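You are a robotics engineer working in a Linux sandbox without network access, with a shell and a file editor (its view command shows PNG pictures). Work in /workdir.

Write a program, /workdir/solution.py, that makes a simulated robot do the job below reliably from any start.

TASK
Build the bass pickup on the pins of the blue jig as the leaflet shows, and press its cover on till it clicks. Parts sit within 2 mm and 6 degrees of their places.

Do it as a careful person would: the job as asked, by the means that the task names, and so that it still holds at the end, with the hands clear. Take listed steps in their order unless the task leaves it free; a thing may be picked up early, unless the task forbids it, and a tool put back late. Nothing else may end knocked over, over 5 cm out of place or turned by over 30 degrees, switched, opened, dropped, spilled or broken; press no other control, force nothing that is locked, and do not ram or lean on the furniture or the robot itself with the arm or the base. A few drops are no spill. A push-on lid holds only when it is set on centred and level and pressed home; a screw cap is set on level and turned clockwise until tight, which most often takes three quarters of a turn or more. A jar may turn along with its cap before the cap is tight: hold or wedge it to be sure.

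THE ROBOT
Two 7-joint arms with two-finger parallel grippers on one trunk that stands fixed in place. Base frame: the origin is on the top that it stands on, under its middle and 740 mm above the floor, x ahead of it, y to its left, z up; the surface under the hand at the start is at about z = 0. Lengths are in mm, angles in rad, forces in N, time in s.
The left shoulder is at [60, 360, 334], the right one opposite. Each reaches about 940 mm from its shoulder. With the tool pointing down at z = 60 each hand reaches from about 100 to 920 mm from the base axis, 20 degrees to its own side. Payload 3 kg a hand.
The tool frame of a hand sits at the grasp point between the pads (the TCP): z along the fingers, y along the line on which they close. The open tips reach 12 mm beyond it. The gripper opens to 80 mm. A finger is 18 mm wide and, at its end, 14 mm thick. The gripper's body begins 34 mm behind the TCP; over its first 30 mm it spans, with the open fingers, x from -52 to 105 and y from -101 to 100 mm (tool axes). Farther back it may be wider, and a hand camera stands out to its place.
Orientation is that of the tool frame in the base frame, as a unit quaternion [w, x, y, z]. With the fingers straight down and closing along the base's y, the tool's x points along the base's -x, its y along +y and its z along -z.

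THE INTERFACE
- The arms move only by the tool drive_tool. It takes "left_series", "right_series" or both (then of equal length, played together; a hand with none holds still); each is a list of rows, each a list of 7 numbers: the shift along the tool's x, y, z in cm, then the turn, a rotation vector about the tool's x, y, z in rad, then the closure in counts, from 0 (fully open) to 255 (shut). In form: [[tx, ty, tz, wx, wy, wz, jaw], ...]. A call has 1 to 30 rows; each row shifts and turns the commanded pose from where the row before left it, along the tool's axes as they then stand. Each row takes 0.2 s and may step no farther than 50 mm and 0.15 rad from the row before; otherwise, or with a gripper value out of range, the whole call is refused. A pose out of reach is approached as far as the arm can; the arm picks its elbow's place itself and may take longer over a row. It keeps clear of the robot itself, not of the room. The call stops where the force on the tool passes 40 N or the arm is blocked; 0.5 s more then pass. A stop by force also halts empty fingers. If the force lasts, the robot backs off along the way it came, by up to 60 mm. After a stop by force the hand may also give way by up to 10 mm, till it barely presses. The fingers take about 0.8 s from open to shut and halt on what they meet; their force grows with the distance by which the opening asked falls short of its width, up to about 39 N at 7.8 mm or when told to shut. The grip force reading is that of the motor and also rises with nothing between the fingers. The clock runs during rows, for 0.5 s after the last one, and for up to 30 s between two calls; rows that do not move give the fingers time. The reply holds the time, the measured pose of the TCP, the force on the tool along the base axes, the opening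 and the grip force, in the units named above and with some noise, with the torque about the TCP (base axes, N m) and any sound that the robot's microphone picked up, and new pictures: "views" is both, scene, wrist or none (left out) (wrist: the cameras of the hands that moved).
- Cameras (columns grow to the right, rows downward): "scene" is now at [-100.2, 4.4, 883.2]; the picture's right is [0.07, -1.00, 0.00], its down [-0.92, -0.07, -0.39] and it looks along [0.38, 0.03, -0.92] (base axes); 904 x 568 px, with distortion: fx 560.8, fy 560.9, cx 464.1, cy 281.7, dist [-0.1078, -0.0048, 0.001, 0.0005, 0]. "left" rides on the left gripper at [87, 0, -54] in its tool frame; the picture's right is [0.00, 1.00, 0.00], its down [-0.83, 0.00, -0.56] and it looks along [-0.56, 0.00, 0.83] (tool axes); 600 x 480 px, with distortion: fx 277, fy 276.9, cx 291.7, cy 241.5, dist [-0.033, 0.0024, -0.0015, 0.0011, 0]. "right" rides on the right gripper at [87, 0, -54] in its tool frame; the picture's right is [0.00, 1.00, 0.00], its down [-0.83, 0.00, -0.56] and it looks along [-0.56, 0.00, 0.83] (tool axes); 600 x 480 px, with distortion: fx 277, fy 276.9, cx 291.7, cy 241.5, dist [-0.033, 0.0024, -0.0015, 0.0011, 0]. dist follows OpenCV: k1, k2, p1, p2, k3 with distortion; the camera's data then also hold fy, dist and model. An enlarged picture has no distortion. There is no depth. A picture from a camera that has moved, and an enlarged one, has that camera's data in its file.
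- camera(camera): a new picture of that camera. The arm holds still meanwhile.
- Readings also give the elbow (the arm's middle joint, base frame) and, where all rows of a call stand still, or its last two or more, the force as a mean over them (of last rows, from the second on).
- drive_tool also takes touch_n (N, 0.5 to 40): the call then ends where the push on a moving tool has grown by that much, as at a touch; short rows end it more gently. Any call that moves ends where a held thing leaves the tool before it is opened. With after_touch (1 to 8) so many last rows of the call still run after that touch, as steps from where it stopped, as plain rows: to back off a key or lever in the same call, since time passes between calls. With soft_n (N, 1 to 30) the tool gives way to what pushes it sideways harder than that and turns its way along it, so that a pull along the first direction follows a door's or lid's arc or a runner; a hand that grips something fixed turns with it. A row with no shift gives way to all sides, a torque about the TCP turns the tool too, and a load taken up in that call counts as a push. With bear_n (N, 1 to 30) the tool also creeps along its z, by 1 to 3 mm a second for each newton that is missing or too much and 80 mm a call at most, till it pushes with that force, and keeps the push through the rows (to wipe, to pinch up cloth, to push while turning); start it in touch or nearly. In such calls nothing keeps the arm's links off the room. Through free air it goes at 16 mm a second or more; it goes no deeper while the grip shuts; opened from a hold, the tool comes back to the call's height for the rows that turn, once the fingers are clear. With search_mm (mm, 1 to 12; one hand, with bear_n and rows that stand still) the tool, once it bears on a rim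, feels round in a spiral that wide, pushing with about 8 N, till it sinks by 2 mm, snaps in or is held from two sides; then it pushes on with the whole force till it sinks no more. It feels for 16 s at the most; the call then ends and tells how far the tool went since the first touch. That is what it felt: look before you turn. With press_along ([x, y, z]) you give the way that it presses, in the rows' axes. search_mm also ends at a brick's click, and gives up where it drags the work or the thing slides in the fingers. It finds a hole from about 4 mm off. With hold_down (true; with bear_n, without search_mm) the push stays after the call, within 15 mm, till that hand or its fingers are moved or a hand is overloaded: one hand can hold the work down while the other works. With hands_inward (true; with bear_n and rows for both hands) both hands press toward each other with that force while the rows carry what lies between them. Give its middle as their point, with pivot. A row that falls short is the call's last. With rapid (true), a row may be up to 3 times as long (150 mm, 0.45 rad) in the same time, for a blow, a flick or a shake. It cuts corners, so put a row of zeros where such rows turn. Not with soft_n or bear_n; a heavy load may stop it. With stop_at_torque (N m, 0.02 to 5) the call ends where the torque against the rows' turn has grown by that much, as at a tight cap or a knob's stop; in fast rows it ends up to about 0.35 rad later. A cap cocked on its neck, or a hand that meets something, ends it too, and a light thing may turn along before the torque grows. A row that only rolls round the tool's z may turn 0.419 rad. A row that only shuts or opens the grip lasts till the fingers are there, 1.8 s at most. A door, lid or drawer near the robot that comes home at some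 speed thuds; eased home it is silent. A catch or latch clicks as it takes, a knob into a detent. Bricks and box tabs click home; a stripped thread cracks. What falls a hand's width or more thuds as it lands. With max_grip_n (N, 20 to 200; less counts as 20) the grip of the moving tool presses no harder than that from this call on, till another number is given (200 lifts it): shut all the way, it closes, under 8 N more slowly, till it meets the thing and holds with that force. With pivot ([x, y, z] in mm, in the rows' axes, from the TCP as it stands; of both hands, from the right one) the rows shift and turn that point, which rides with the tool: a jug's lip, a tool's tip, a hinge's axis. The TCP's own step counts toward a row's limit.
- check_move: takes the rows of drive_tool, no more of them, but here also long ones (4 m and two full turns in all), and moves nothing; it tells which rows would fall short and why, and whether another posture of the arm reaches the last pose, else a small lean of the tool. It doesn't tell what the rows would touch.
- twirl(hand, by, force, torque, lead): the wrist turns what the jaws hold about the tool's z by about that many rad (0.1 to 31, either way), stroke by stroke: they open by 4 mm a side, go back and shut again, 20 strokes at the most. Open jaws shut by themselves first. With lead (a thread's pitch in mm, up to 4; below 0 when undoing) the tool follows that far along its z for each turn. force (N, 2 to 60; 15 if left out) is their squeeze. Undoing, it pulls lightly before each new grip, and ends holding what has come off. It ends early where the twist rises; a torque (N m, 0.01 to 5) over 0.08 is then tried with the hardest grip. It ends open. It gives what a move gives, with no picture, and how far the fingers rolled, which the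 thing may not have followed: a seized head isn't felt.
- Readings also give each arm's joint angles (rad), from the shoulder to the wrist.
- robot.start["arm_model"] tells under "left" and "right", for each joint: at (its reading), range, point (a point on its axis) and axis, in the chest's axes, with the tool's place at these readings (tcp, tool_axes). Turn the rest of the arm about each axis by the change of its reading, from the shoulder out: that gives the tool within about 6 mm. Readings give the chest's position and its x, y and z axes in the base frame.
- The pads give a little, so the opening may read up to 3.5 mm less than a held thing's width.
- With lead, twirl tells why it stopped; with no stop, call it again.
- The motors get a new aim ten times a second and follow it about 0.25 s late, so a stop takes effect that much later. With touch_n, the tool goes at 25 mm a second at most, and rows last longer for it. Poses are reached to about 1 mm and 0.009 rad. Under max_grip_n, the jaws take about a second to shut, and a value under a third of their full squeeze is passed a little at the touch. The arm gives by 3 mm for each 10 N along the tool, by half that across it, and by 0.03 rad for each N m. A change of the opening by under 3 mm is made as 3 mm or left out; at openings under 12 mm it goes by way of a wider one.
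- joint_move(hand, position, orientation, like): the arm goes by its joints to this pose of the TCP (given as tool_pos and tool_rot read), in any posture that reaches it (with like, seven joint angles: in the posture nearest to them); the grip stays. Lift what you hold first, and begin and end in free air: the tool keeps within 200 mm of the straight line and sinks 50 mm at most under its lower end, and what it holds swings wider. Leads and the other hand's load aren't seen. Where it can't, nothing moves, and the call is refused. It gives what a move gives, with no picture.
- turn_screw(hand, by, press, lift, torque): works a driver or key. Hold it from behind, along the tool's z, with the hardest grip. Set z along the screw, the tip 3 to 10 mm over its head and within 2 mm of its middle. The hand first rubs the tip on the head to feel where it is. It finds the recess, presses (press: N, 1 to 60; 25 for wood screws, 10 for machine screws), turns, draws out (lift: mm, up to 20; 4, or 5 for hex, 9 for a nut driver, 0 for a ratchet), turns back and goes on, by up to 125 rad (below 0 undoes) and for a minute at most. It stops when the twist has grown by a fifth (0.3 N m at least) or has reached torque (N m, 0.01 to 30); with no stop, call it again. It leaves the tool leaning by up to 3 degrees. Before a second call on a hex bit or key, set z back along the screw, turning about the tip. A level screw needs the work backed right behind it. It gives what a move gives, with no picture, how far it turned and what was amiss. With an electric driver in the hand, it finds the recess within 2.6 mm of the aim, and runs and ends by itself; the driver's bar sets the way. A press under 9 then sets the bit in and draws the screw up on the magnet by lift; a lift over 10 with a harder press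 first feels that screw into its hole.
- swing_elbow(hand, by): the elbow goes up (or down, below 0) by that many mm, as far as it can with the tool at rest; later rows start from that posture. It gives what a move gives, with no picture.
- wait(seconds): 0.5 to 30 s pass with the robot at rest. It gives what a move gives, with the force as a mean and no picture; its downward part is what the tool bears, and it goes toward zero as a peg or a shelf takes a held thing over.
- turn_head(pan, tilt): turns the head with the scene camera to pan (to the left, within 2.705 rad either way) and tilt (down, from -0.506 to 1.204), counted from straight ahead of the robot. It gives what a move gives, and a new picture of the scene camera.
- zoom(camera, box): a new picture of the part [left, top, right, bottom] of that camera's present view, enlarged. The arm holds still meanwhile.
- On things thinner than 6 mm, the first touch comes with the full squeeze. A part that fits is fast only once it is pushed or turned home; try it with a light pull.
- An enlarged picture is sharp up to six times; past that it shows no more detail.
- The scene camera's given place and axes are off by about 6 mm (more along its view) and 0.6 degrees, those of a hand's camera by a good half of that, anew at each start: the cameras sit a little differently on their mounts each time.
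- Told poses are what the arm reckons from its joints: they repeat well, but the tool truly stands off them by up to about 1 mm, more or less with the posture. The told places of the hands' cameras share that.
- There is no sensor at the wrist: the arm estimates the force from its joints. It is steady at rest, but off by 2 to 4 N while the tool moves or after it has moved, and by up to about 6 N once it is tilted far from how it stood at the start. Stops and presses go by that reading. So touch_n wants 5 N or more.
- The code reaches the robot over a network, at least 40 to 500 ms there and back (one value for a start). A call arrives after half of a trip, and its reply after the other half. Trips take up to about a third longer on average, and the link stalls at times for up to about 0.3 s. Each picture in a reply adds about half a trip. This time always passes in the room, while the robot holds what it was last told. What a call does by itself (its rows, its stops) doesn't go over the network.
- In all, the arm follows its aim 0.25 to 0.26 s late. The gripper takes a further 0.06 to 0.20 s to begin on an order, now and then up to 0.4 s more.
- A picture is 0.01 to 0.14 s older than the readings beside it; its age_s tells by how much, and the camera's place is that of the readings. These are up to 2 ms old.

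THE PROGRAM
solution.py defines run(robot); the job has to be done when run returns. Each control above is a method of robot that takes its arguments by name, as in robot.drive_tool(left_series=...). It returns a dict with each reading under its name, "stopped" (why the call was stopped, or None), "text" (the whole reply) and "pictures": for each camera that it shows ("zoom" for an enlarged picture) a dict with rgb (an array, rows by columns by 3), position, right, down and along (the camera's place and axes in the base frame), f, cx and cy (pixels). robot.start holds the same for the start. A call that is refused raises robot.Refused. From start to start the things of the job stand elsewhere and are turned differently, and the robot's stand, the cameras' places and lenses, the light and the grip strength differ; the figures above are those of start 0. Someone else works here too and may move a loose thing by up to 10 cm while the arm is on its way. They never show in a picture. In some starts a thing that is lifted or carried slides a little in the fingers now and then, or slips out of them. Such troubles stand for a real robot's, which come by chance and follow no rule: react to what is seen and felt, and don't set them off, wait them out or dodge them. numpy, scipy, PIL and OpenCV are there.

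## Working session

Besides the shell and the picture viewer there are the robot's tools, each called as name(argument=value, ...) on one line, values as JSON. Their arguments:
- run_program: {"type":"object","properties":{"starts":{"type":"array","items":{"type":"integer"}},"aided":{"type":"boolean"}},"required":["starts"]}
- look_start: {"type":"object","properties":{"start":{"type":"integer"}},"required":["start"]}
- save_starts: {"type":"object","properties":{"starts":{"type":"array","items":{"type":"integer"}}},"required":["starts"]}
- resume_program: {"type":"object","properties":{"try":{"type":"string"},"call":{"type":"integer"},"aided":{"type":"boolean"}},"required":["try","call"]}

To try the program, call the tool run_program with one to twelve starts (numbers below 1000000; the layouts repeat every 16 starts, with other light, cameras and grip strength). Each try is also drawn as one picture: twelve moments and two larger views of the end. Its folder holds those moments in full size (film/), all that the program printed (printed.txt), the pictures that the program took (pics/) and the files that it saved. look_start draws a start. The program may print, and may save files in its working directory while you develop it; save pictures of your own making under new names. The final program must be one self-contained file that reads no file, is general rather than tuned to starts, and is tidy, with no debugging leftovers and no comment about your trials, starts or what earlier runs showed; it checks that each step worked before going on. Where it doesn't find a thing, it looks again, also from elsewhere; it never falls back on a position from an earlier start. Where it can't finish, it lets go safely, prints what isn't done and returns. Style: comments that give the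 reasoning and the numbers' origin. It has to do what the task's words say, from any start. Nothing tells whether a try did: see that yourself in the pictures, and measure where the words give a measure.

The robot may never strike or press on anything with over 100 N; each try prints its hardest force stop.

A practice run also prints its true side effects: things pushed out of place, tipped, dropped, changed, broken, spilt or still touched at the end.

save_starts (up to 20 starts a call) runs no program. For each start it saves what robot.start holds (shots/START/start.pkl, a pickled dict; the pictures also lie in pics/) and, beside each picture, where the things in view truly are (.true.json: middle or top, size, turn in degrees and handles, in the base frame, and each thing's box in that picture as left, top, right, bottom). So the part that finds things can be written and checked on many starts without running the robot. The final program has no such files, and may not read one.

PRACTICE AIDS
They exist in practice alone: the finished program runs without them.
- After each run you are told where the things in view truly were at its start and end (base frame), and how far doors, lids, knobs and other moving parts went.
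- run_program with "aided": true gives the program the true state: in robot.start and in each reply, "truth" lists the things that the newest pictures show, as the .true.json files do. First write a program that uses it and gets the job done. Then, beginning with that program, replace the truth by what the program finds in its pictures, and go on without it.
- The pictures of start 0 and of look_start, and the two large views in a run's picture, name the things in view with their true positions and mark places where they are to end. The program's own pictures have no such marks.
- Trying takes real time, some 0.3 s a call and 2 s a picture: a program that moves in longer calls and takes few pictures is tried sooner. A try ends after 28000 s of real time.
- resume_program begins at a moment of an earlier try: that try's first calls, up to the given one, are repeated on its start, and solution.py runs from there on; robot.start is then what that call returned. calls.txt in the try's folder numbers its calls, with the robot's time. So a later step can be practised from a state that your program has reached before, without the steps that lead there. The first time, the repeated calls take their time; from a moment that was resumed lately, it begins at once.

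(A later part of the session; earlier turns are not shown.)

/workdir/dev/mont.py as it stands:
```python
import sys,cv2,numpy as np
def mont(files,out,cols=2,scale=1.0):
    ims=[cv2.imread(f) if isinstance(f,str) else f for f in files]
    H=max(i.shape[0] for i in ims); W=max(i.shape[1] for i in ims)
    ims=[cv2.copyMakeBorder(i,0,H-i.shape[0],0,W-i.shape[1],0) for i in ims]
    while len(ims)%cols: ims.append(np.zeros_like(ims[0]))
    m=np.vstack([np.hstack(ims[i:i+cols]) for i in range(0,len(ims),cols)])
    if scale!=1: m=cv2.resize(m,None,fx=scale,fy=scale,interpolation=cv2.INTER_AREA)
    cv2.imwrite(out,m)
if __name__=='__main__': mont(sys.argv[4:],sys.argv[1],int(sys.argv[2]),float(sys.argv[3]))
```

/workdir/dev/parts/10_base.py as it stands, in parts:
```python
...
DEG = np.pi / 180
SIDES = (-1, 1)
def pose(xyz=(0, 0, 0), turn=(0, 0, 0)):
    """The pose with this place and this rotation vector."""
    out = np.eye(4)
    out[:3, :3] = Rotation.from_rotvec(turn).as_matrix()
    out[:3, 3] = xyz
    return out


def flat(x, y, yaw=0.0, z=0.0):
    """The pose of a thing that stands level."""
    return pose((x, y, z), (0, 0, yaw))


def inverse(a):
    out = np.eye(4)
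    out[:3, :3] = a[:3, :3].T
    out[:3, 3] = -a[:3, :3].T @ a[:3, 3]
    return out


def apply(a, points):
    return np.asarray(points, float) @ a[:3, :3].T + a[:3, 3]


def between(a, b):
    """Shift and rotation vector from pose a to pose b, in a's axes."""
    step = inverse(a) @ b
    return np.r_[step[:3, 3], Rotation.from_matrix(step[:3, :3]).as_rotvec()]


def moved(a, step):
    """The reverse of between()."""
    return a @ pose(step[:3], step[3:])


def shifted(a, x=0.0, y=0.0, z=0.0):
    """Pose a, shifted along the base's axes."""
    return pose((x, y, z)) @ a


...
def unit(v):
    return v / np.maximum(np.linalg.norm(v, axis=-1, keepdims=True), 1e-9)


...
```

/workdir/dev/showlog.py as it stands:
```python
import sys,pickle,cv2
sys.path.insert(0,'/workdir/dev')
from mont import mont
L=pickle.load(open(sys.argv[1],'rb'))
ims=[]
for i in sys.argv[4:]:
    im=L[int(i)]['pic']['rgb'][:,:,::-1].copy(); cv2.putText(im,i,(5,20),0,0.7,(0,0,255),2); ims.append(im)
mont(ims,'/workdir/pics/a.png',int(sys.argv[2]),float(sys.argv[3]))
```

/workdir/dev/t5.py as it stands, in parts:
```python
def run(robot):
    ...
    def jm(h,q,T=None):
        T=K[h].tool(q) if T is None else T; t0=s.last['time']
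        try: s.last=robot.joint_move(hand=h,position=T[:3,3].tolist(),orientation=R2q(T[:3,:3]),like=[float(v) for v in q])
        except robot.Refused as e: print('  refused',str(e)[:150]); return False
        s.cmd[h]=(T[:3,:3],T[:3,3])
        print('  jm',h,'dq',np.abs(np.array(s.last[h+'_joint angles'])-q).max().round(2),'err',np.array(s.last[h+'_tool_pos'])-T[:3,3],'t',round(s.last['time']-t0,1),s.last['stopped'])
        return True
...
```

View /workdir/pics/a.png

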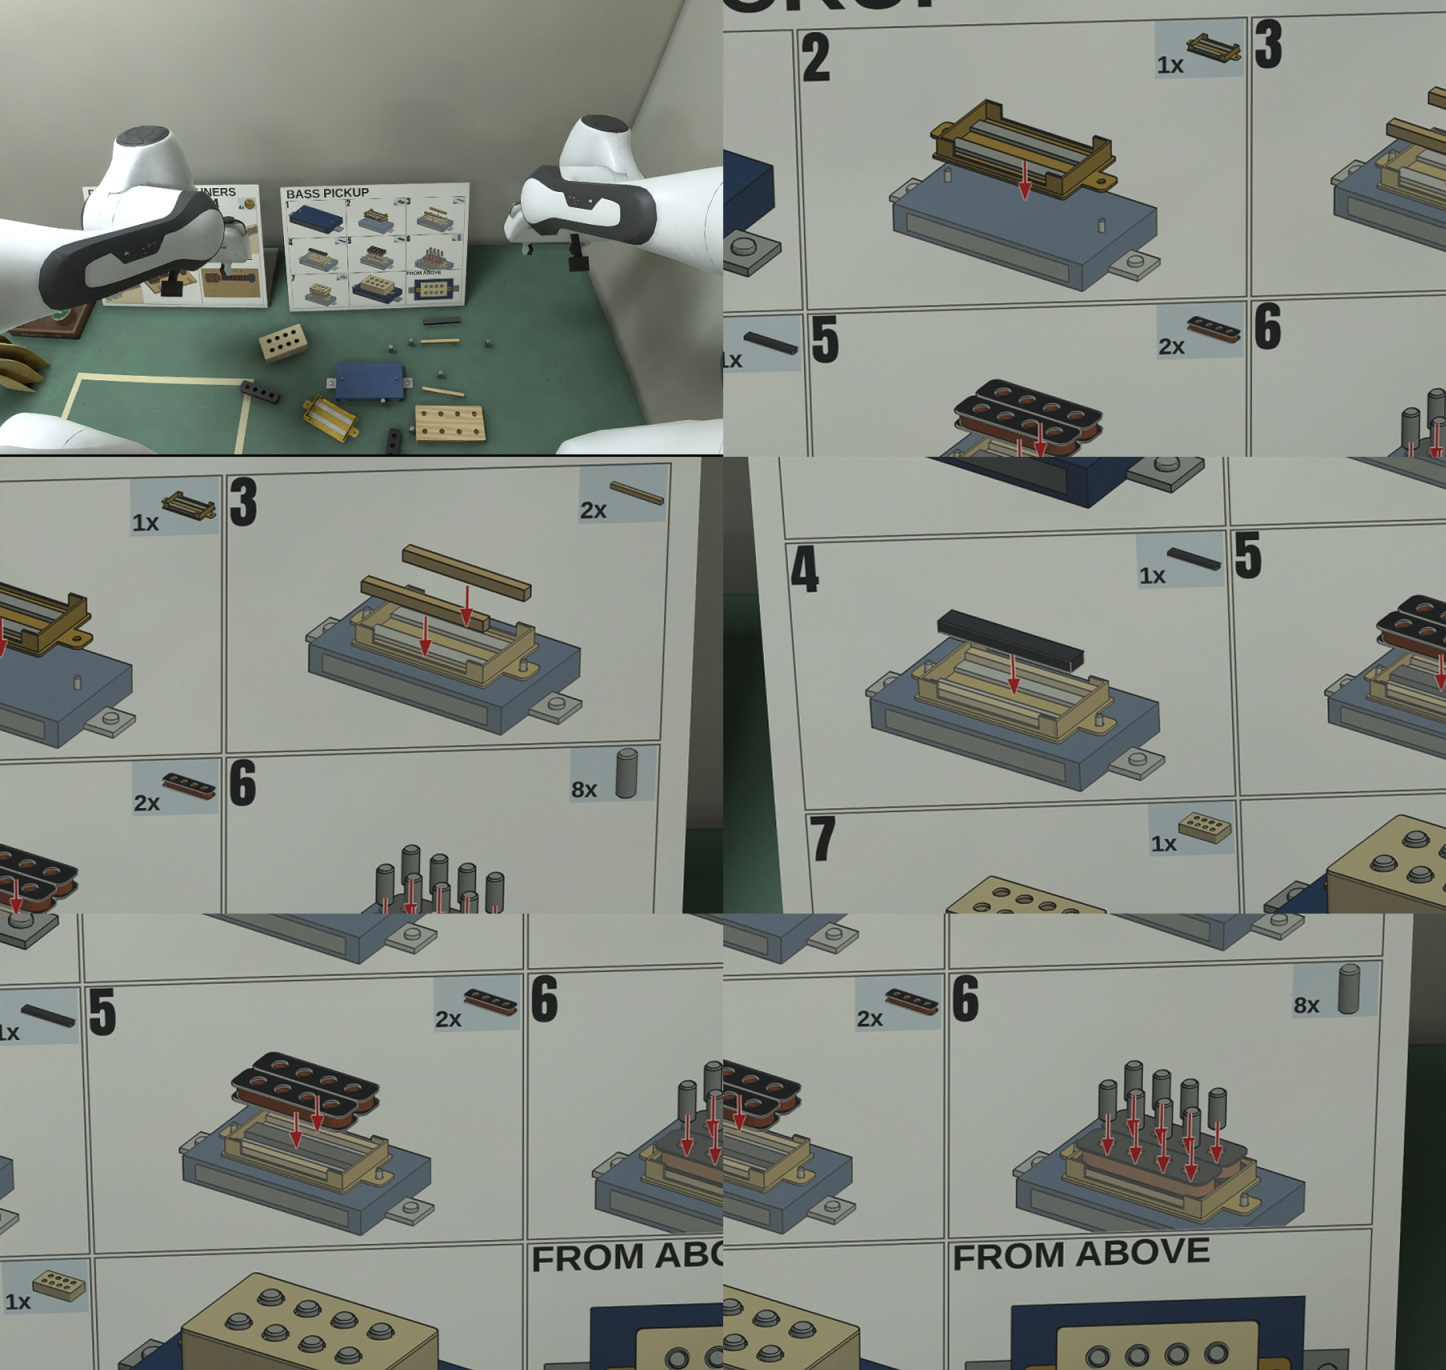

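View /workdir/pics/b.png

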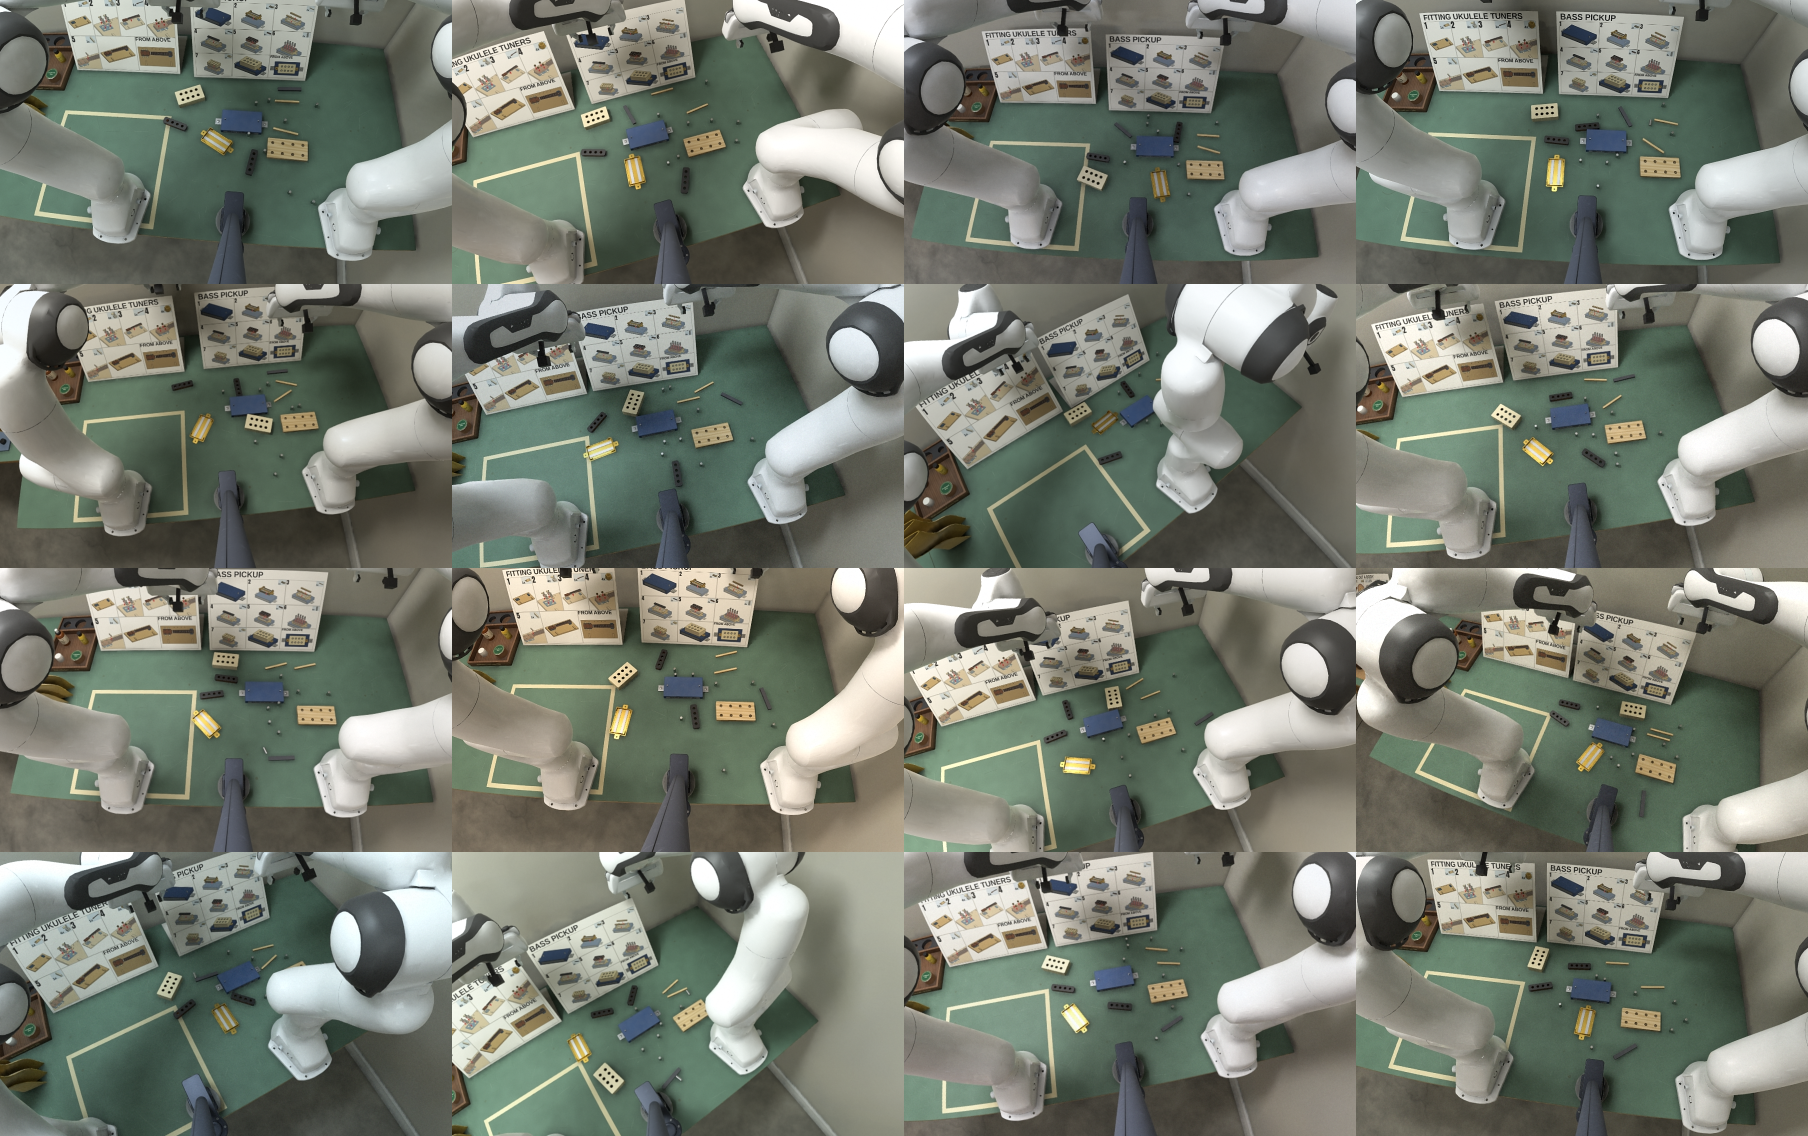

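```bash
cd /workdir && python3 -c "
import pickle
L=pickle.load(open('runs/004_start0/log.pkl','rb'))
for i,l in enumerate(L): print(i,l['cam'],l['tag'],l['pic']['rgb'].shape,round(l['pic']['f']),l['state'].get(l['cam']+'_gripper_width'),l['state'].get(l['cam']+'_tool_pos'))
"; python3 dev/showlog.py runs/004_start0/log.pkl 3 1.0 0 1 2 3 4 5
```

```text
0 left open (480, 600, 3) 277 80.2 [349.7, 100.3, 200.3]
1 left fl (479, 600, 3) 1270 80.2 [349.7, 100.3, 200.3]
2 left fr (479, 600, 3) 1270 80.2 [349.7, 100.3, 200.3]
3 left closed (479, 600, 3) 1075 0.0 [349.8, 99.8, 200.2]
4 left base (479, 600, 3) 576 79.8 [263.4, 71.5, 80.0]
5 left base (479, 600, 3) 508 79.8 [324.5, 36.8, 110.4]
6 left base (479, 600, 3) 592 79.8 [264.6, 71.9, 90.5]
7 left base (479, 600, 3) 554 79.8 [254.7, 69.2, 60.5]
```

View /workdir/pics/a.png

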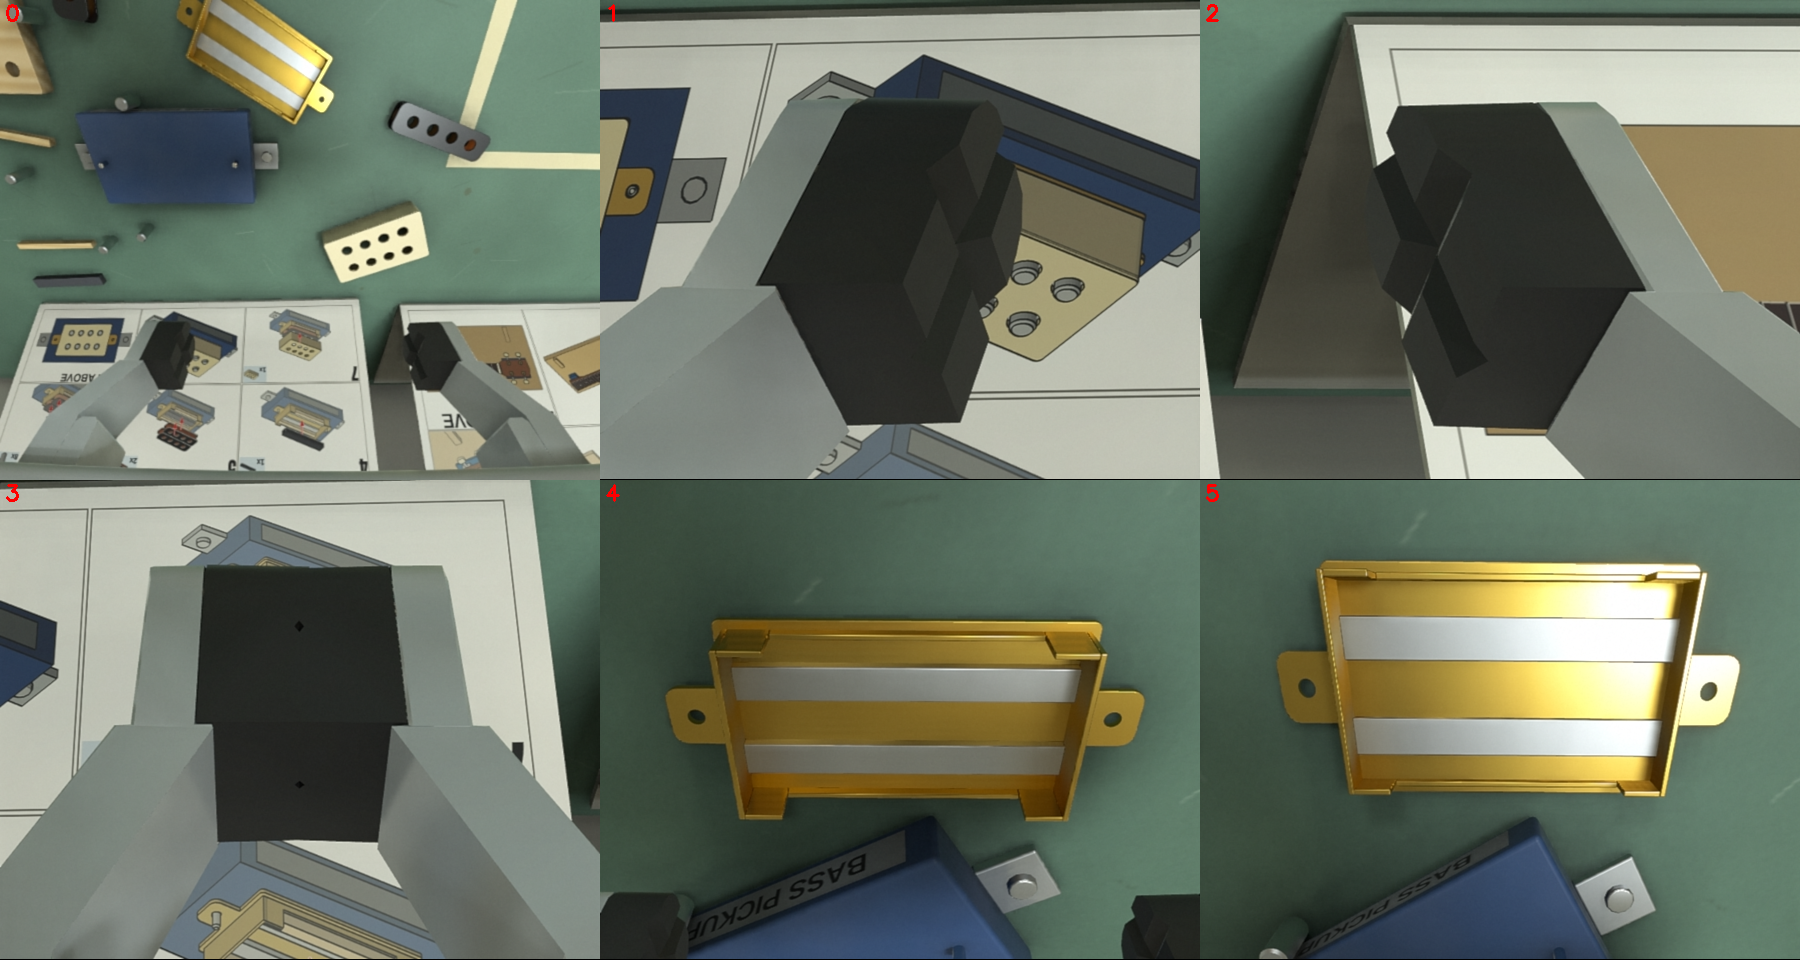

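```bash
cd /workdir && cat > dev/parts/20_shapes.py <<'EOF'
# ---------------------------------------------------------------- shapes
MIRRORS = np.array([(a, b, 1) for a in SIDES for b in SIDES], float)


class Shape:
    """A thing as a body (boxes) and as a camera sees it (points on its edges). Its x runs along
    it, and its origin is the middle of its underside.

    boxes are (x0, x1, y0, y1, z0, z1, radius of the corners in plan), rings are level circles
    (x, y, z, radius, seen from above 1, below -1 or the side 0); both are mirrored in x and y.
    An edge point is a row: the middle of its fillet, its direction, the normals of the two faces
    that meet there, and the fillet's radius."""

    def __init__(self, name, size, boxes=None, rings=(), fillet=0.3, pitch=4.0):
        self.name, self.size = name, np.array(size, float)
        length, width, height = size
        if boxes is None:
            boxes = [(-length / 2, length / 2, -width / 2, width / 2, 0, height, fillet)]
        boxes = np.unique([[*np.sort(np.reshape(box[:6], (3, 2)).T * mirror, 0).ravel(), box[6]]
                           for box in boxes for mirror in MIRRORS], axis=0)
        self.boxes = boxes[:, :6].reshape(-1, 2, 3)
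        rows = [row for box, corner in zip(self.boxes, boxes[:, 6])
                for row in self.box_edges(box, corner, fillet, pitch)]
        for x, y, z, radius, facing in {(a * r[0], b * r[1], *r[2:]) for r in rings for a, b, _ in MIRRORS}:
            for angle in np.arange(15, 360, 30 if radius < 3 else 20) * DEG:
                out = np.array([np.cos(angle), np.sin(angle), 0])
                face = (0, 0, facing) if facing else out
                rows.append([*(radius * out + (x, y, z)), -out[1], out[0], 0, *face, *face, 0])
        self.edges = np.array(sorted(rows))

    def box_edges(self, box, corner, fillet, pitch):
        for along, ends in itertools.product(range(3), itertools.product((0, 1), (0, 1))):
            across = [axis for axis in range(3) if axis != along]
            faces = np.eye(3)[across] * np.take(SIDES, ends)[:, None]
            first, last = box[:, along] + np.array([1, -1]) * (1 + (corner if along < 2 else 0))
            if last < first or along == 2 and corner > fillet:
                continue
            count = int((last - first) / pitch) + 3
            for place in first + (last - first) * (np.arange(count) + 0.5) / count:
                point = np.full(3, place)
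                point[across] = box[ends, across]
                # An edge stands free where three of the four quarters round it are air.
                quarters = point + 0.1 * MIRRORS[:, :2] @ faces
                if ((quarters[:, None] > self.boxes[:, 0]) & (quarters[:, None] < self.boxes[:, 1])
                        ).all(2).any(1).sum() == 1:
                    yield [*(point - fillet * faces.sum(0)), *np.eye(3)[along], *faces.ravel(), fillet]

    def outline(self, eye):
        """The edge points that face an eye, and their directions. On a fillet the edge lies where
        the sight line grazes it; a wide fillet seen full on shows no edge."""
        middle, along, one, two, radius = np.split(self.edges, [3, 6, 9, 12], axis=1)
        a, b = (((eye - middle) * face).sum(1, keepdims=True) for face in (one, two))
        grazed = a * b < 0
        points = middle + radius * unit(np.where(grazed, one * abs(b) + two * abs(a), one + two))
        seen = (grazed | (a > 0) & (radius < 1))[:, 0]
        return points[seen], along[seen]


# All sizes were measured in enlarged pictures of the hand cameras.
PIN_X, POLE_XS, ROW_Y = 57.0, (-28.5, -9.5, 9.5, 28.5), 12.2
JIG = Shape("jig", (184, 80.4, 19.3), fillet=2.5, pitch=6,
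            boxes=[(-70.3, 70.3, -40.2, 40.2, -3, 19.3, 2.5), (60, 92.1, -11.9, 11.9, -3, 2.7, 0),
                   (55.6, 58.4, -1.4, 1.4, 10, 27.3, 9)],
            rings=[(PIN_X, 0, 28.3, 1.1, 1), (PIN_X, 0, 27.3, 2.0, 1)])
PLATE = Shape("baseplate", (129, 57.2, 14.4), pitch=7, rings=[(PIN_X, 0, 1.9, 2.4, 1)],
              boxes=[(-48.6, 48.6, -28.6, 28.6, 0, 1.9, 1.5), (40, 64.5, -9, 9, 0, 1.9, 3.5),   # floor, ears
                     (44.6, 46.2, -26.2, 26.2, 0, 14.4, 0), (34.1, 46.2, 24.7, 26.2, 0, 14.4, 0),  # walls
                     (-45, 45, 24.7, 26.2, 0, 4.8, 0), (-45, 45, 7.2, 17.1, 0, 4.8, 0)])       # lips, strips
SPACER = Shape("spacer", (88, 6.8, 7.8), fillet=0.4, pitch=5)
MAGNET = Shape("magnet", (88, 13.2, 7.9), fillet=0.4, pitch=5)
COIL = Shape("coil", (88, 23.7, 13), fillet=0.2, rings=[(x, 0, 13, 5.06, 1) for x in POLE_XS],
             boxes=[(-44, 44, -11.85, 11.85, 0, 1.2, 6), (-44, 44, -11.85, 11.85, 11.8, 13, 6),
                    (-41, 41, -10.5, 10.5, 0.5, 12.5, 99)])
COVER = Shape("cover", (97.2, 57.2, 24.1), fillet=1.2, rings=[(x, ROW_Y, 24.1, 5.6, 1) for x in POLE_XS])
BLOCK = Shape("block", (140, 70, 14), fillet=1.0, pitch=6)
# A square bar whose fillets are half as wide as itself is a cylinder.
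POLE = Shape("pole", (9.4, 9.4, 24), fillet=4.7, pitch=3,
             rings=[(0, 0, 24, 3.75, 1), (0, 0, 23, 4.7, 0), (0, 0, 1, 4.7, 0), (0, 0, 0, 3.75, -1)])
EOF
cat > dev/parts/30_sight.py <<'EOF'
# ---------------------------------------------------------------- measuring in pictures
class View:
    """An enlarged picture (which has no distortion) and the camera that took it."""

    def __init__(self, picture, mount=np.eye(4)):
        told = pose(picture["position"])
        told[:3, :3] = Rotation.from_matrix(
            np.transpose([picture["right"], picture["down"], picture["along"]])).as_matrix()
        self.pose = told @ mount
        self.eye = self.pose[:3, 3]
        self.f, self.centre = picture["f"], np.array([picture["cx"], picture["cy"]])
        self.rgb = picture["rgb"]
        # The root evens out the grain, so that dark and bright edges count alike.
        self.image = cv2.GaussianBlur(12 * np.sqrt(self.rgb.astype(np.float32) + 8), (0, 0), 0.8)

    def pixels(self, points):
        local = (points - self.eye) @ self.pose[:3, :3]
        return (local[..., :2] / np.maximum(local[..., 2:], 1) * self.f + self.centre).astype(np.float32)

    def shows(self, points):
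        uv = self.pixels(points)
        return ((uv > 4) & (uv < np.array(self.rgb.shape[1::-1]) - 5)).all(-1)

    def scale(self, point):
        """Pixels to the mm there."""
        return self.f / max((point - self.eye) @ self.pose[:3, 2], 20)

    def sample(self, image, points):
        return cv2.remap(image, self.pixels(points), None, cv2.INTER_LINEAR, borderMode=cv2.BORDER_REPLICATE)

    def edges(self, shape, at, hiders):
        """The points of a shape's outline that this picture shows, and their directions, in the
        shape's axes. hiders are the (pose, boxes) of whatever else may be in the way."""
        eye = apply(inverse(at), self.eye)
        points, along = shape.outline(eye)
        world = apply(at, points)
        seen = self.shows(world)
        if shape is not POLE:
            seen &= ~hidden(points, eye, shape.boxes, -0.25 - 0.45 * shape.edges[:, 12].max())
        for place, boxes in hiders:
            seen &= ~hidden(apply(inverse(place), world), apply(inverse(place), self.eye), boxes, 0.2)
        return points[seen], along[seen]


def hidden(points, eye, boxes, grown):
    """Whether the sight line from each point to the eye runs through one of the boxes."""
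    ray = (eye - points)[:, None] + 1e-9
    thin = (boxes[:, 1] - boxes[:, 0]) / 2 - 0.2
    grown = np.maximum(grown, -thin)
    a, b = (boxes[:, 0] - grown - points[:, None]) / ray, (boxes[:, 1] + grown - points[:, None]) / ray
    enter, leave = np.minimum(a, b).max(2), np.maximum(a, b).min(2)
    return ((leave > np.maximum(enter, 0.01)) & (enter < 1)).any(1)


def sweep(shape, guess, view, hiders, radius, turn):
    """The best of all poses on a 1 mm grid within radius (in plan) and turn of a guess, by how
    much edge of the right direction lies under the shape's outline."""
    shrink = min(1.0, 2.5 / view.scale(guess[:3, 3]))
    small = cv2.resize(view.image, None, fx=shrink, fy=shrink, interpolation=cv2.INTER_AREA)
    dx, dy = (cv2.Sobel(small, -1, *order) / 8 for order in ((1, 0), (0, 1)))
    across = np.array([np.linalg.norm(dx * np.cos(a) + dy * np.sin(a), axis=2)
                       for a in (np.arange(8) * np.pi / 8).astype(np.float32)])
    across = np.maximum(across - np.roll(across, 4, 0), 0)
    maps = np.array([cv2.GaussianBlur(m / (m + 5), (0, 0), 0.8) for m in across])
    steps = np.arange(-np.ceil(radius), radius + 0.5)
    grid = np.array([(x, y, 0) for x in steps for y in steps if np.hypot(x, y) <= radius + 0.5])
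    count = int(turn * shape.size.max() / 2)
    best = (-1, guess)
    for yaw in np.linspace(-turn, turn, 2 * count + 1) if count else [0]:
        at = shifted(guess, *-guess[:3, 3])
        at = shifted(flat(0, 0, yaw) @ at, *guess[:3, 3])
        points, along = view.edges(shape, at, hiders)
        if len(points) < 8:
            continue
        run = view.pixels(apply(at, points + along)) - view.pixels(apply(at, points))
        kind = np.round(np.arctan2(run[:, 0], -run[:, 1]) * 8 / np.pi).astype(int) % 8
        uv = ((view.pixels(apply(at, points) + grid[:, None]) + 0.5) * shrink).astype(int)
        uv = np.clip(uv, 0, np.array(small.shape[1::-1]) - 1)
        score = maps[kind, uv[..., 1], uv[..., 0]] @ shares(along)
        if score.max() > best[0]:
            best = (score.max(), shifted(at, *grid[score.argmax()]))
    return best[1]


def shares(along):
    """Weights that add up to 1 and keep a bar's long edges from outvoting its ends."""
    weight = 1 / np.sqrt(((along @ along.T) ** 2).sum(1))
    return weight / weight.sum()


def fit(shape, guess, doubt, views, hiders=(), reach=1.5):
    """Pull a shape's outline onto the nearest edges in the views, from up to reach mm away.

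    doubt says how far the guess may be off: mm along and degrees about the shape's axes.
    Returns the pose and its support, the share of the outline that lies on an edge."""
    trust = 1 / (np.array(doubt) * (1, 1, 1, DEG, DEG, DEG)) ** 2
    at, support = guess, 0.0
    for span in np.r_[reach, np.geomspace(reach, 0.25, 6), 0.25]:
        normal, pull = np.diag(trust), -trust * between(guess, at)
        hits, directions = [], []
        for view in views:
            points, along = view.edges(shape, at, hiders)
            if not len(points):
                continue
            pixel = 1 / view.scale(apply(at, points.mean(0)))
            width = span + 0.5 * pixel
            across = unit(np.cross(along, points - apply(inverse(at), view.eye)))
            offset, weight = nearest_edge(view, at, points, along, across, width, pixel)
            hits.append(weight * (abs(offset) < 0.2 + pixel))
            directions.append(along)
            # 0.15 mm a point allows for shading, which shifts whole edges alike.
            weight = weight / (1 + (2 * offset / width) ** 2) / np.hypot(0.15, 0.4 * pixel) ** 2
            slope = np.c_[across, np.cross(points, across)]
            normal = normal + slope.T @ (slope * weight[:, None])
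            pull = pull + slope.T @ (weight * offset)
        if sum(map(len, hits)) < 8:
            return guess, 0.0
        at = moved(at, np.linalg.solve(normal, pull))
        support = np.concatenate(hits) @ shares(np.vstack(directions))
    return at, support


def nearest_edge(view, at, points, along, across, width, pixel):
    """For each point, how far across its edge the picture's best step in colour lies (mm), and
    how clear that step is (0 to 1). Strong steps and near ones are preferred."""
    count = int(5 * width / pixel) + 5
    offsets = np.arange(-count, count + 1) * pixel / 2
    line = points[:, None] + across[:, None] * offsets[:, None]
    colour = np.mean([view.sample(view.image, apply(at, line + k * along[:, None]))
                      for k in np.linspace(-0.5, 0.5, 4)], axis=0)
    step = np.linalg.norm(colour[:, 4:] - colour[:, :-4], axis=2) / 2
    before, here, after, offsets = step[:, :-2], step[:, 1:-1], step[:, 2:], offsets[3:-3]
    score = ((here >= before) & (here > after)) * here / (here + 8) * np.exp(-0.5 * (offsets / width) ** 2)
    best = np.arange(len(points)), score.argmax(1)
    a, b, c = before[best], here[best], after[best]
    offset = offsets[best[1]] + pixel / 4 * np.clip((a - c) / np.minimum(a - 2 * b + c, -1e-6), -1, 1)
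    return offset, np.clip((b - 1.5) / 4, 0, 1) * (score[best] > 0.02)
EOF
cat > dev/load.py <<'EOF'
"""exec the parts into one namespace for offline work"""
import glob, numpy as np, cv2, pickle, sys, time
np.set_printoptions(precision=2,suppress=True,linewidth=200)
for _f in sorted(glob.glob('/workdir/dev/parts/*.py')):
    exec(compile(open(_f).read(),_f,'exec'),globals())
sys.path.insert(0,'/workdir/dev')
from mont import mont
def draw(view,items,im=None):
    im=view.rgb[:,:,::-1].copy() if im is None else im
    for shape,at,hiders,col in items:
        p,_=view.edges(shape,at,hiders)
        for u in view.pixels(apply(at,p)): cv2.circle(im,tuple(int(round(v*16)) for v in u),20,col,-1,cv2.LINE_AA,4)
    return im
def p6(a): return np.r_[a[:3,3],Rotation.from_matrix(a[:3,:3]).as_euler('xyz',degrees=True)]
EOF
cat > dev/f1.py <<'EOF'
exec(open('/workdir/dev/load.py').read())
for s in (JIG,PLATE,SPACER,MAGNET,COIL,COVER,BLOCK,POLE): print(s.name,len(s.edges),len(s.boxes))
L=pickle.load(open('runs/006_start0/log.pkl','rb'))
CAMR=np.array([[0,1,0],[-.8271,0,-.5621],[-.5621,0,.8271]]).T
EX={'left':np.array([-1.15,-2.29,-0.85,.30,.54,.13]),'right':np.array([-.46,-2.34,-3.43,.6,.6,.05])}
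def mount(h): return pose(CAMR.T@EX[h][:3],CAMR.T@EX[h][3:]/100)
import json
T=json.load(open('shots/0/pics/000_scene.true.json'))['things']
for t in T: print(t['name'],t['centre'],t['yaw'])
tr={t['name']+str(round(t['centre'][0])):flat(*t['centre'][:2],t['yaw']*DEG) for t in T}
print([(i,l['tag']) for i,l in enumerate(L)])
EOF
python3 dev/f1.py
```

```text
jig 306 5
baseplate 392 13
spacer 108 1
magnet 116 1
coil 280 3
cover 344 1
block 176 1
pole 112 1
brass baseplate [264.0, 72.0, 7.0] 60.0
ceramic bar magnet [493.0, -178.0, 4.0] -86.0
maple spacer [318.0, -162.0, 4.0] -101.0
wound coil [197.0, -49.0, 7.0] 169.0
maple spacer [438.0, -168.0, 4.0] -89.0
wound coil [317.0, 224.0, 7.0] -108.0
steel pole piece [236.0, -90.0, 12.0] 108.0
steel pole piece [416.0, -55.0, 12.0] 31.0
steel pole piece [78.0, -246.0, 12.0] -119.0
steel pole piece [432.0, -101.0, 12.0] -77.0
steel pole piece [103.0, -172.0, 12.0] 13.0
steel pole piece [354.0, -158.0, 12.0] -111.0
steel pole piece [294.0, -34.0, 12.0] 142.0
steel pole piece [427.0, -274.0, 12.0] -46.0
cream pickup cover [430.0, 185.0, 12.0] -66.0
bass pickup leaflet [623.0, -24.0, 133.0] -88.0
[(0, 'base'), (1, 'baseend'), (2, 'baseend'), (3, 'base'), (4, 'baseend'), (5, 'baseend'), (6, 'base'), (7, 'baseend'), (8, 'baseend'), (9, 'base'), (10, 'baseend'), (11, 'baseend'), (12, 'base'), (13, 'baseend'), (14, 'baseend'), (15, 'base'), (16, 'baseend'), (17, 'baseend'), (18, 'coil'), (19, 'coil'), (20, 'coil'), (21, 'coil'), (22, 'coil'), (23, 'cover'), (24, 'cover'), (25, 'cover'), (26, 'cover'), (27, 'cover'), (28, 'jig'), (29, 'pin'), (30, 'pin'), (31, 'jig'), (32, 'pin'), (33, 'pin'), (34, 'jig'), (35, 'pin'), (36, 'pin'), (37, 'jig'), (38, 'pin'), (39, 'pin'), (40, 'jig'), (41, 'pin'), (42, 'pin'), (43, 'jig'), (44, 'pin'), (45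, 'pin'), (46, 'pole'), (47, 'pole'), (48, 'pole'), (49, 'spacer'), (50, 'spacer'), (51, 'spacer'), (52, 'spacer'), (53, 'magnet'), (54, 'magnet'), (55, 'block'), (56, 'block'), (57, 'block')]
```

```bash
cd /workdir && cat > dev/f2.py <<'EOF'
exec(open('/workdir/dev/load.py').read())
L=pickle.load(open('runs/006_start0/log.pkl','rb'))
CAMR=np.array([[0,1,0],[-.8271,0,-.5621],[-.5621,0,.8271]]).T
EX={'left':np.array([-1.15,-2.29,-0.85,.30,.54,.13]),'right':np.array([-.46,-2.34,-3.43,.6,.6,.05])}
def mount(h): return pose(CAMR.T@EX[h][:3],CAMR.T@EX[h][3:]/100)
cases=[(PLATE,(264,72,60),range(0,18,3)),(COIL,(317,224,-108),range(18,23)),(COVER,(430,185,-66),range(23,28)),(JIG,(341,-7,-90),range(28,46,3)),(POLE,(416,-55,0),range(46,49)),(SPACER,(318,-162,-101),range(49,53)),(MAGNET,(493,-178,-86),(53,54)),(BLOCK,(240,-165,-92),range(55,58))]
rng=np.random.default_rng(0); ims=[]
for s,g,idx in cases:
    for n,i in enumerate(idx):
        v=View(L[i]['pic'],mount(L[i]['cam']))
        guess=flat(g[0]+rng.uniform(-6,6),g[1]+rng.uniform(-6,6),(g[2]+rng.uniform(-4,4))*DEG)
        t=time.time()
        a=sweep(s,guess,v,[],12,0 if s is POLE else 7*DEG); t1=time.time()-t
        b,sup=fit(s,a,(3,3,.5,.15,.15,3),[v],reach=1.0)
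        print(s.name,i,p6(a)[[0,1,5]],p6(b),'sup %.2f'%sup,'t %.2f %.2f'%(t1,time.time()-t-t1))
        if n==0 or (n==1 and s in(POLE,)): ims.append(draw(v,[(s,b,[],(0,0,255))]))
mont(ims,'pics/a.png',3,1.0)
EOF
python3 dev/f2.py
```

```text
baseplate 0 [265.64  71.24  59.33] [265.05  71.48   0.43  -0.11   0.22  59.57] sup 0.95 t 0.38 0.04
baseplate 3 [265.2   71.76  59.3 ] [264.94  71.94   0.21  -0.01   0.22  59.58] sup 0.98 t 0.22 0.04
baseplate 6 [265.28  71.75  59.35] [265.29  71.59   0.38  -0.1    0.04  59.66] sup 0.91 t 0.28 0.05
baseplate 9 [265.22  71.79  60.02] [265.16  71.63   0.42  -0.02   0.09  59.56] sup 0.95 t 0.34 0.06
baseplate 12 [265.29  71.4   59.84] [264.91  71.72   0.54  -0.03   0.08  59.59] sup 0.96 t 0.30 0.05
baseplate 15 [265.11  73.36  59.33] [264.97  72.96  -0.11  -0.01  -0.1   59.62] sup 0.95 t 0.40 0.07
coil 18 [ 317.6   224.07 -108.97] [ 317.5   224.02    0.05    0.13   -0.03 -108.45] sup 0.96 t 0.13 0.05
coil 19 [ 317.49  224.05 -108.22] [ 317.61  224.17    0.21    0.02    0.03 -108.48] sup 0.97 t 0.10 0.04
coil 20 [ 317.38  223.6  -108.22] [ 317.71  224.14   -0.01   -0.01   -0.07 -108.45] sup 0.97 t 0.14 0.04
coil 21 [ 317.77  224.23 -108.2 ] [ 317.78  224.53   -0.2     0.01    0.1  -108.35] sup 0.95 t 0.08 0.03
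coil 22 [ 318.26  223.67 -108.12] [ 317.66  224.13   -0.05   -0.     -0.04 -108.35] sup 0.84 t 0.10 0.03
cover 23 [429.66 186.3  -66.12] [430.07 186.12  -0.1    0.02  -0.01 -66.14] sup 0.74 t 0.23 0.05
cover 24 [429.83 185.67 -66.73] [430.07 185.84  -0.18   0.13  -0.04 -66.18] sup 0.99 t 0.16 0.06
cover 25 [430.29 185.86 -66.03] [429.86 185.76   0.01  -0.15   0.12 -66.18] sup 0.91 t 0.25 0.06
cover 26 [430.13 186.05 -66.87] [430.1  185.98  -0.02  -0.06   0.15 -66.2 ] sup 0.85 t 0.27 0.06
cover 27 [429.68 185.73 -66.41] [430.23 185.72  -0.05   0.04  -0.06 -66.19] sup 0.99 t 0.23 0.05
jig 28 [342.01  -7.01 -90.25] [341.48  -7.2    0.33  -0.1   -0.08 -90.13] sup 0.68 t 0.30 0.03
jig 31 [340.87  -7.48 -90.35] [340.82  -7.13   0.25   0.15   0.11 -90.09] sup 0.87 t 0.27 0.03
jig 34 [341.03  -7.2  -90.4 ] [341.12  -7.61  -0.02  -0.    -0.13 -90.08] sup 0.76 t 0.30 0.03
jig 37 [341.56  -7.23 -89.77] [341.49  -6.83   0.08   0.14   0.08 -90.04] sup 0.79 t 0.31 0.03
jig 40 [340.85  -7.62 -90.09] [340.47  -7.41  -0.16  -0.03  -0.15 -90.16] sup 0.90 t 0.27 0.03
jig 43 [340.96  -6.42 -89.9 ] [341.34  -6.71   0.45   0.09   0.04 -90.12] sup 0.90 t 0.33 0.03
pole 46 [416.39 -54.69  -1.08] [416.56 -54.53   0.19  -0.02  -0.01  -1.3 ] sup 0.84 t 0.01 0.03
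pole 47 [416.27 -54.45   3.42] [416.85 -54.55   0.22  -0.13  -0.07  -7.64] sup 0.64 t 0.01 0.05
pole 48 [417.28 -54.54  -0.  ] [416.84 -54.18   0.22  -0.03   0.06  -0.33] sup 0.80 t 0.01 0.03
spacer 49 [ 318.1  -162.56 -101.24] [ 318.01 -162.1    -0.26    0.12    0.   -101.48] sup 0.98 t 0.04 0.01
spacer 50 [ 318.39 -161.48 -101.74] [ 317.77 -161.98    0.26    0.11    0.   -101.4 ] sup 0.82 t 0.04 0.01
spacer 51 [ 317.97 -161.65 -101.51] [ 317.94 -162.15    0.06    0.02   -0.04 -101.35] sup 0.97 t 0.05 0.03
spacer 52 [ 317.98 -162.19 -102.11] [ 317.82 -162.19   -0.11   -0.     -0.   -101.4 ] sup 1.00 t 0.07 0.03
magnet 53 [ 492.18 -178.62  -85.57] [ 492.48 -177.91   -0.11    0.12   -0.    -86.23] sup 0.98 t 0.06 0.03
magnet 54 [ 492.13 -178.38  -85.68] [ 492.51 -178.07   -0.07   -0.02   -0.    -86.15] sup 1.00 t 0.04 0.01
block 55 [ 249.36 -165.23  -90.97] [ 249.53 -165.93   -0.16   -0.05    0.04  -91.72] sup 0.62 t 0.11 0.02
block 56 [ 237.79 -165.33  -91.51] [ 237.49 -165.18    0.03   -0.02    0.01  -91.9 ] sup 0.37 t 0.09 0.01
block 57 [ 248.87 -170.24  -91.52] [ 249.24 -169.66   -0.16   -0.04   -0.13  -91.81] sup 0.67 t 0.14 0.01
```

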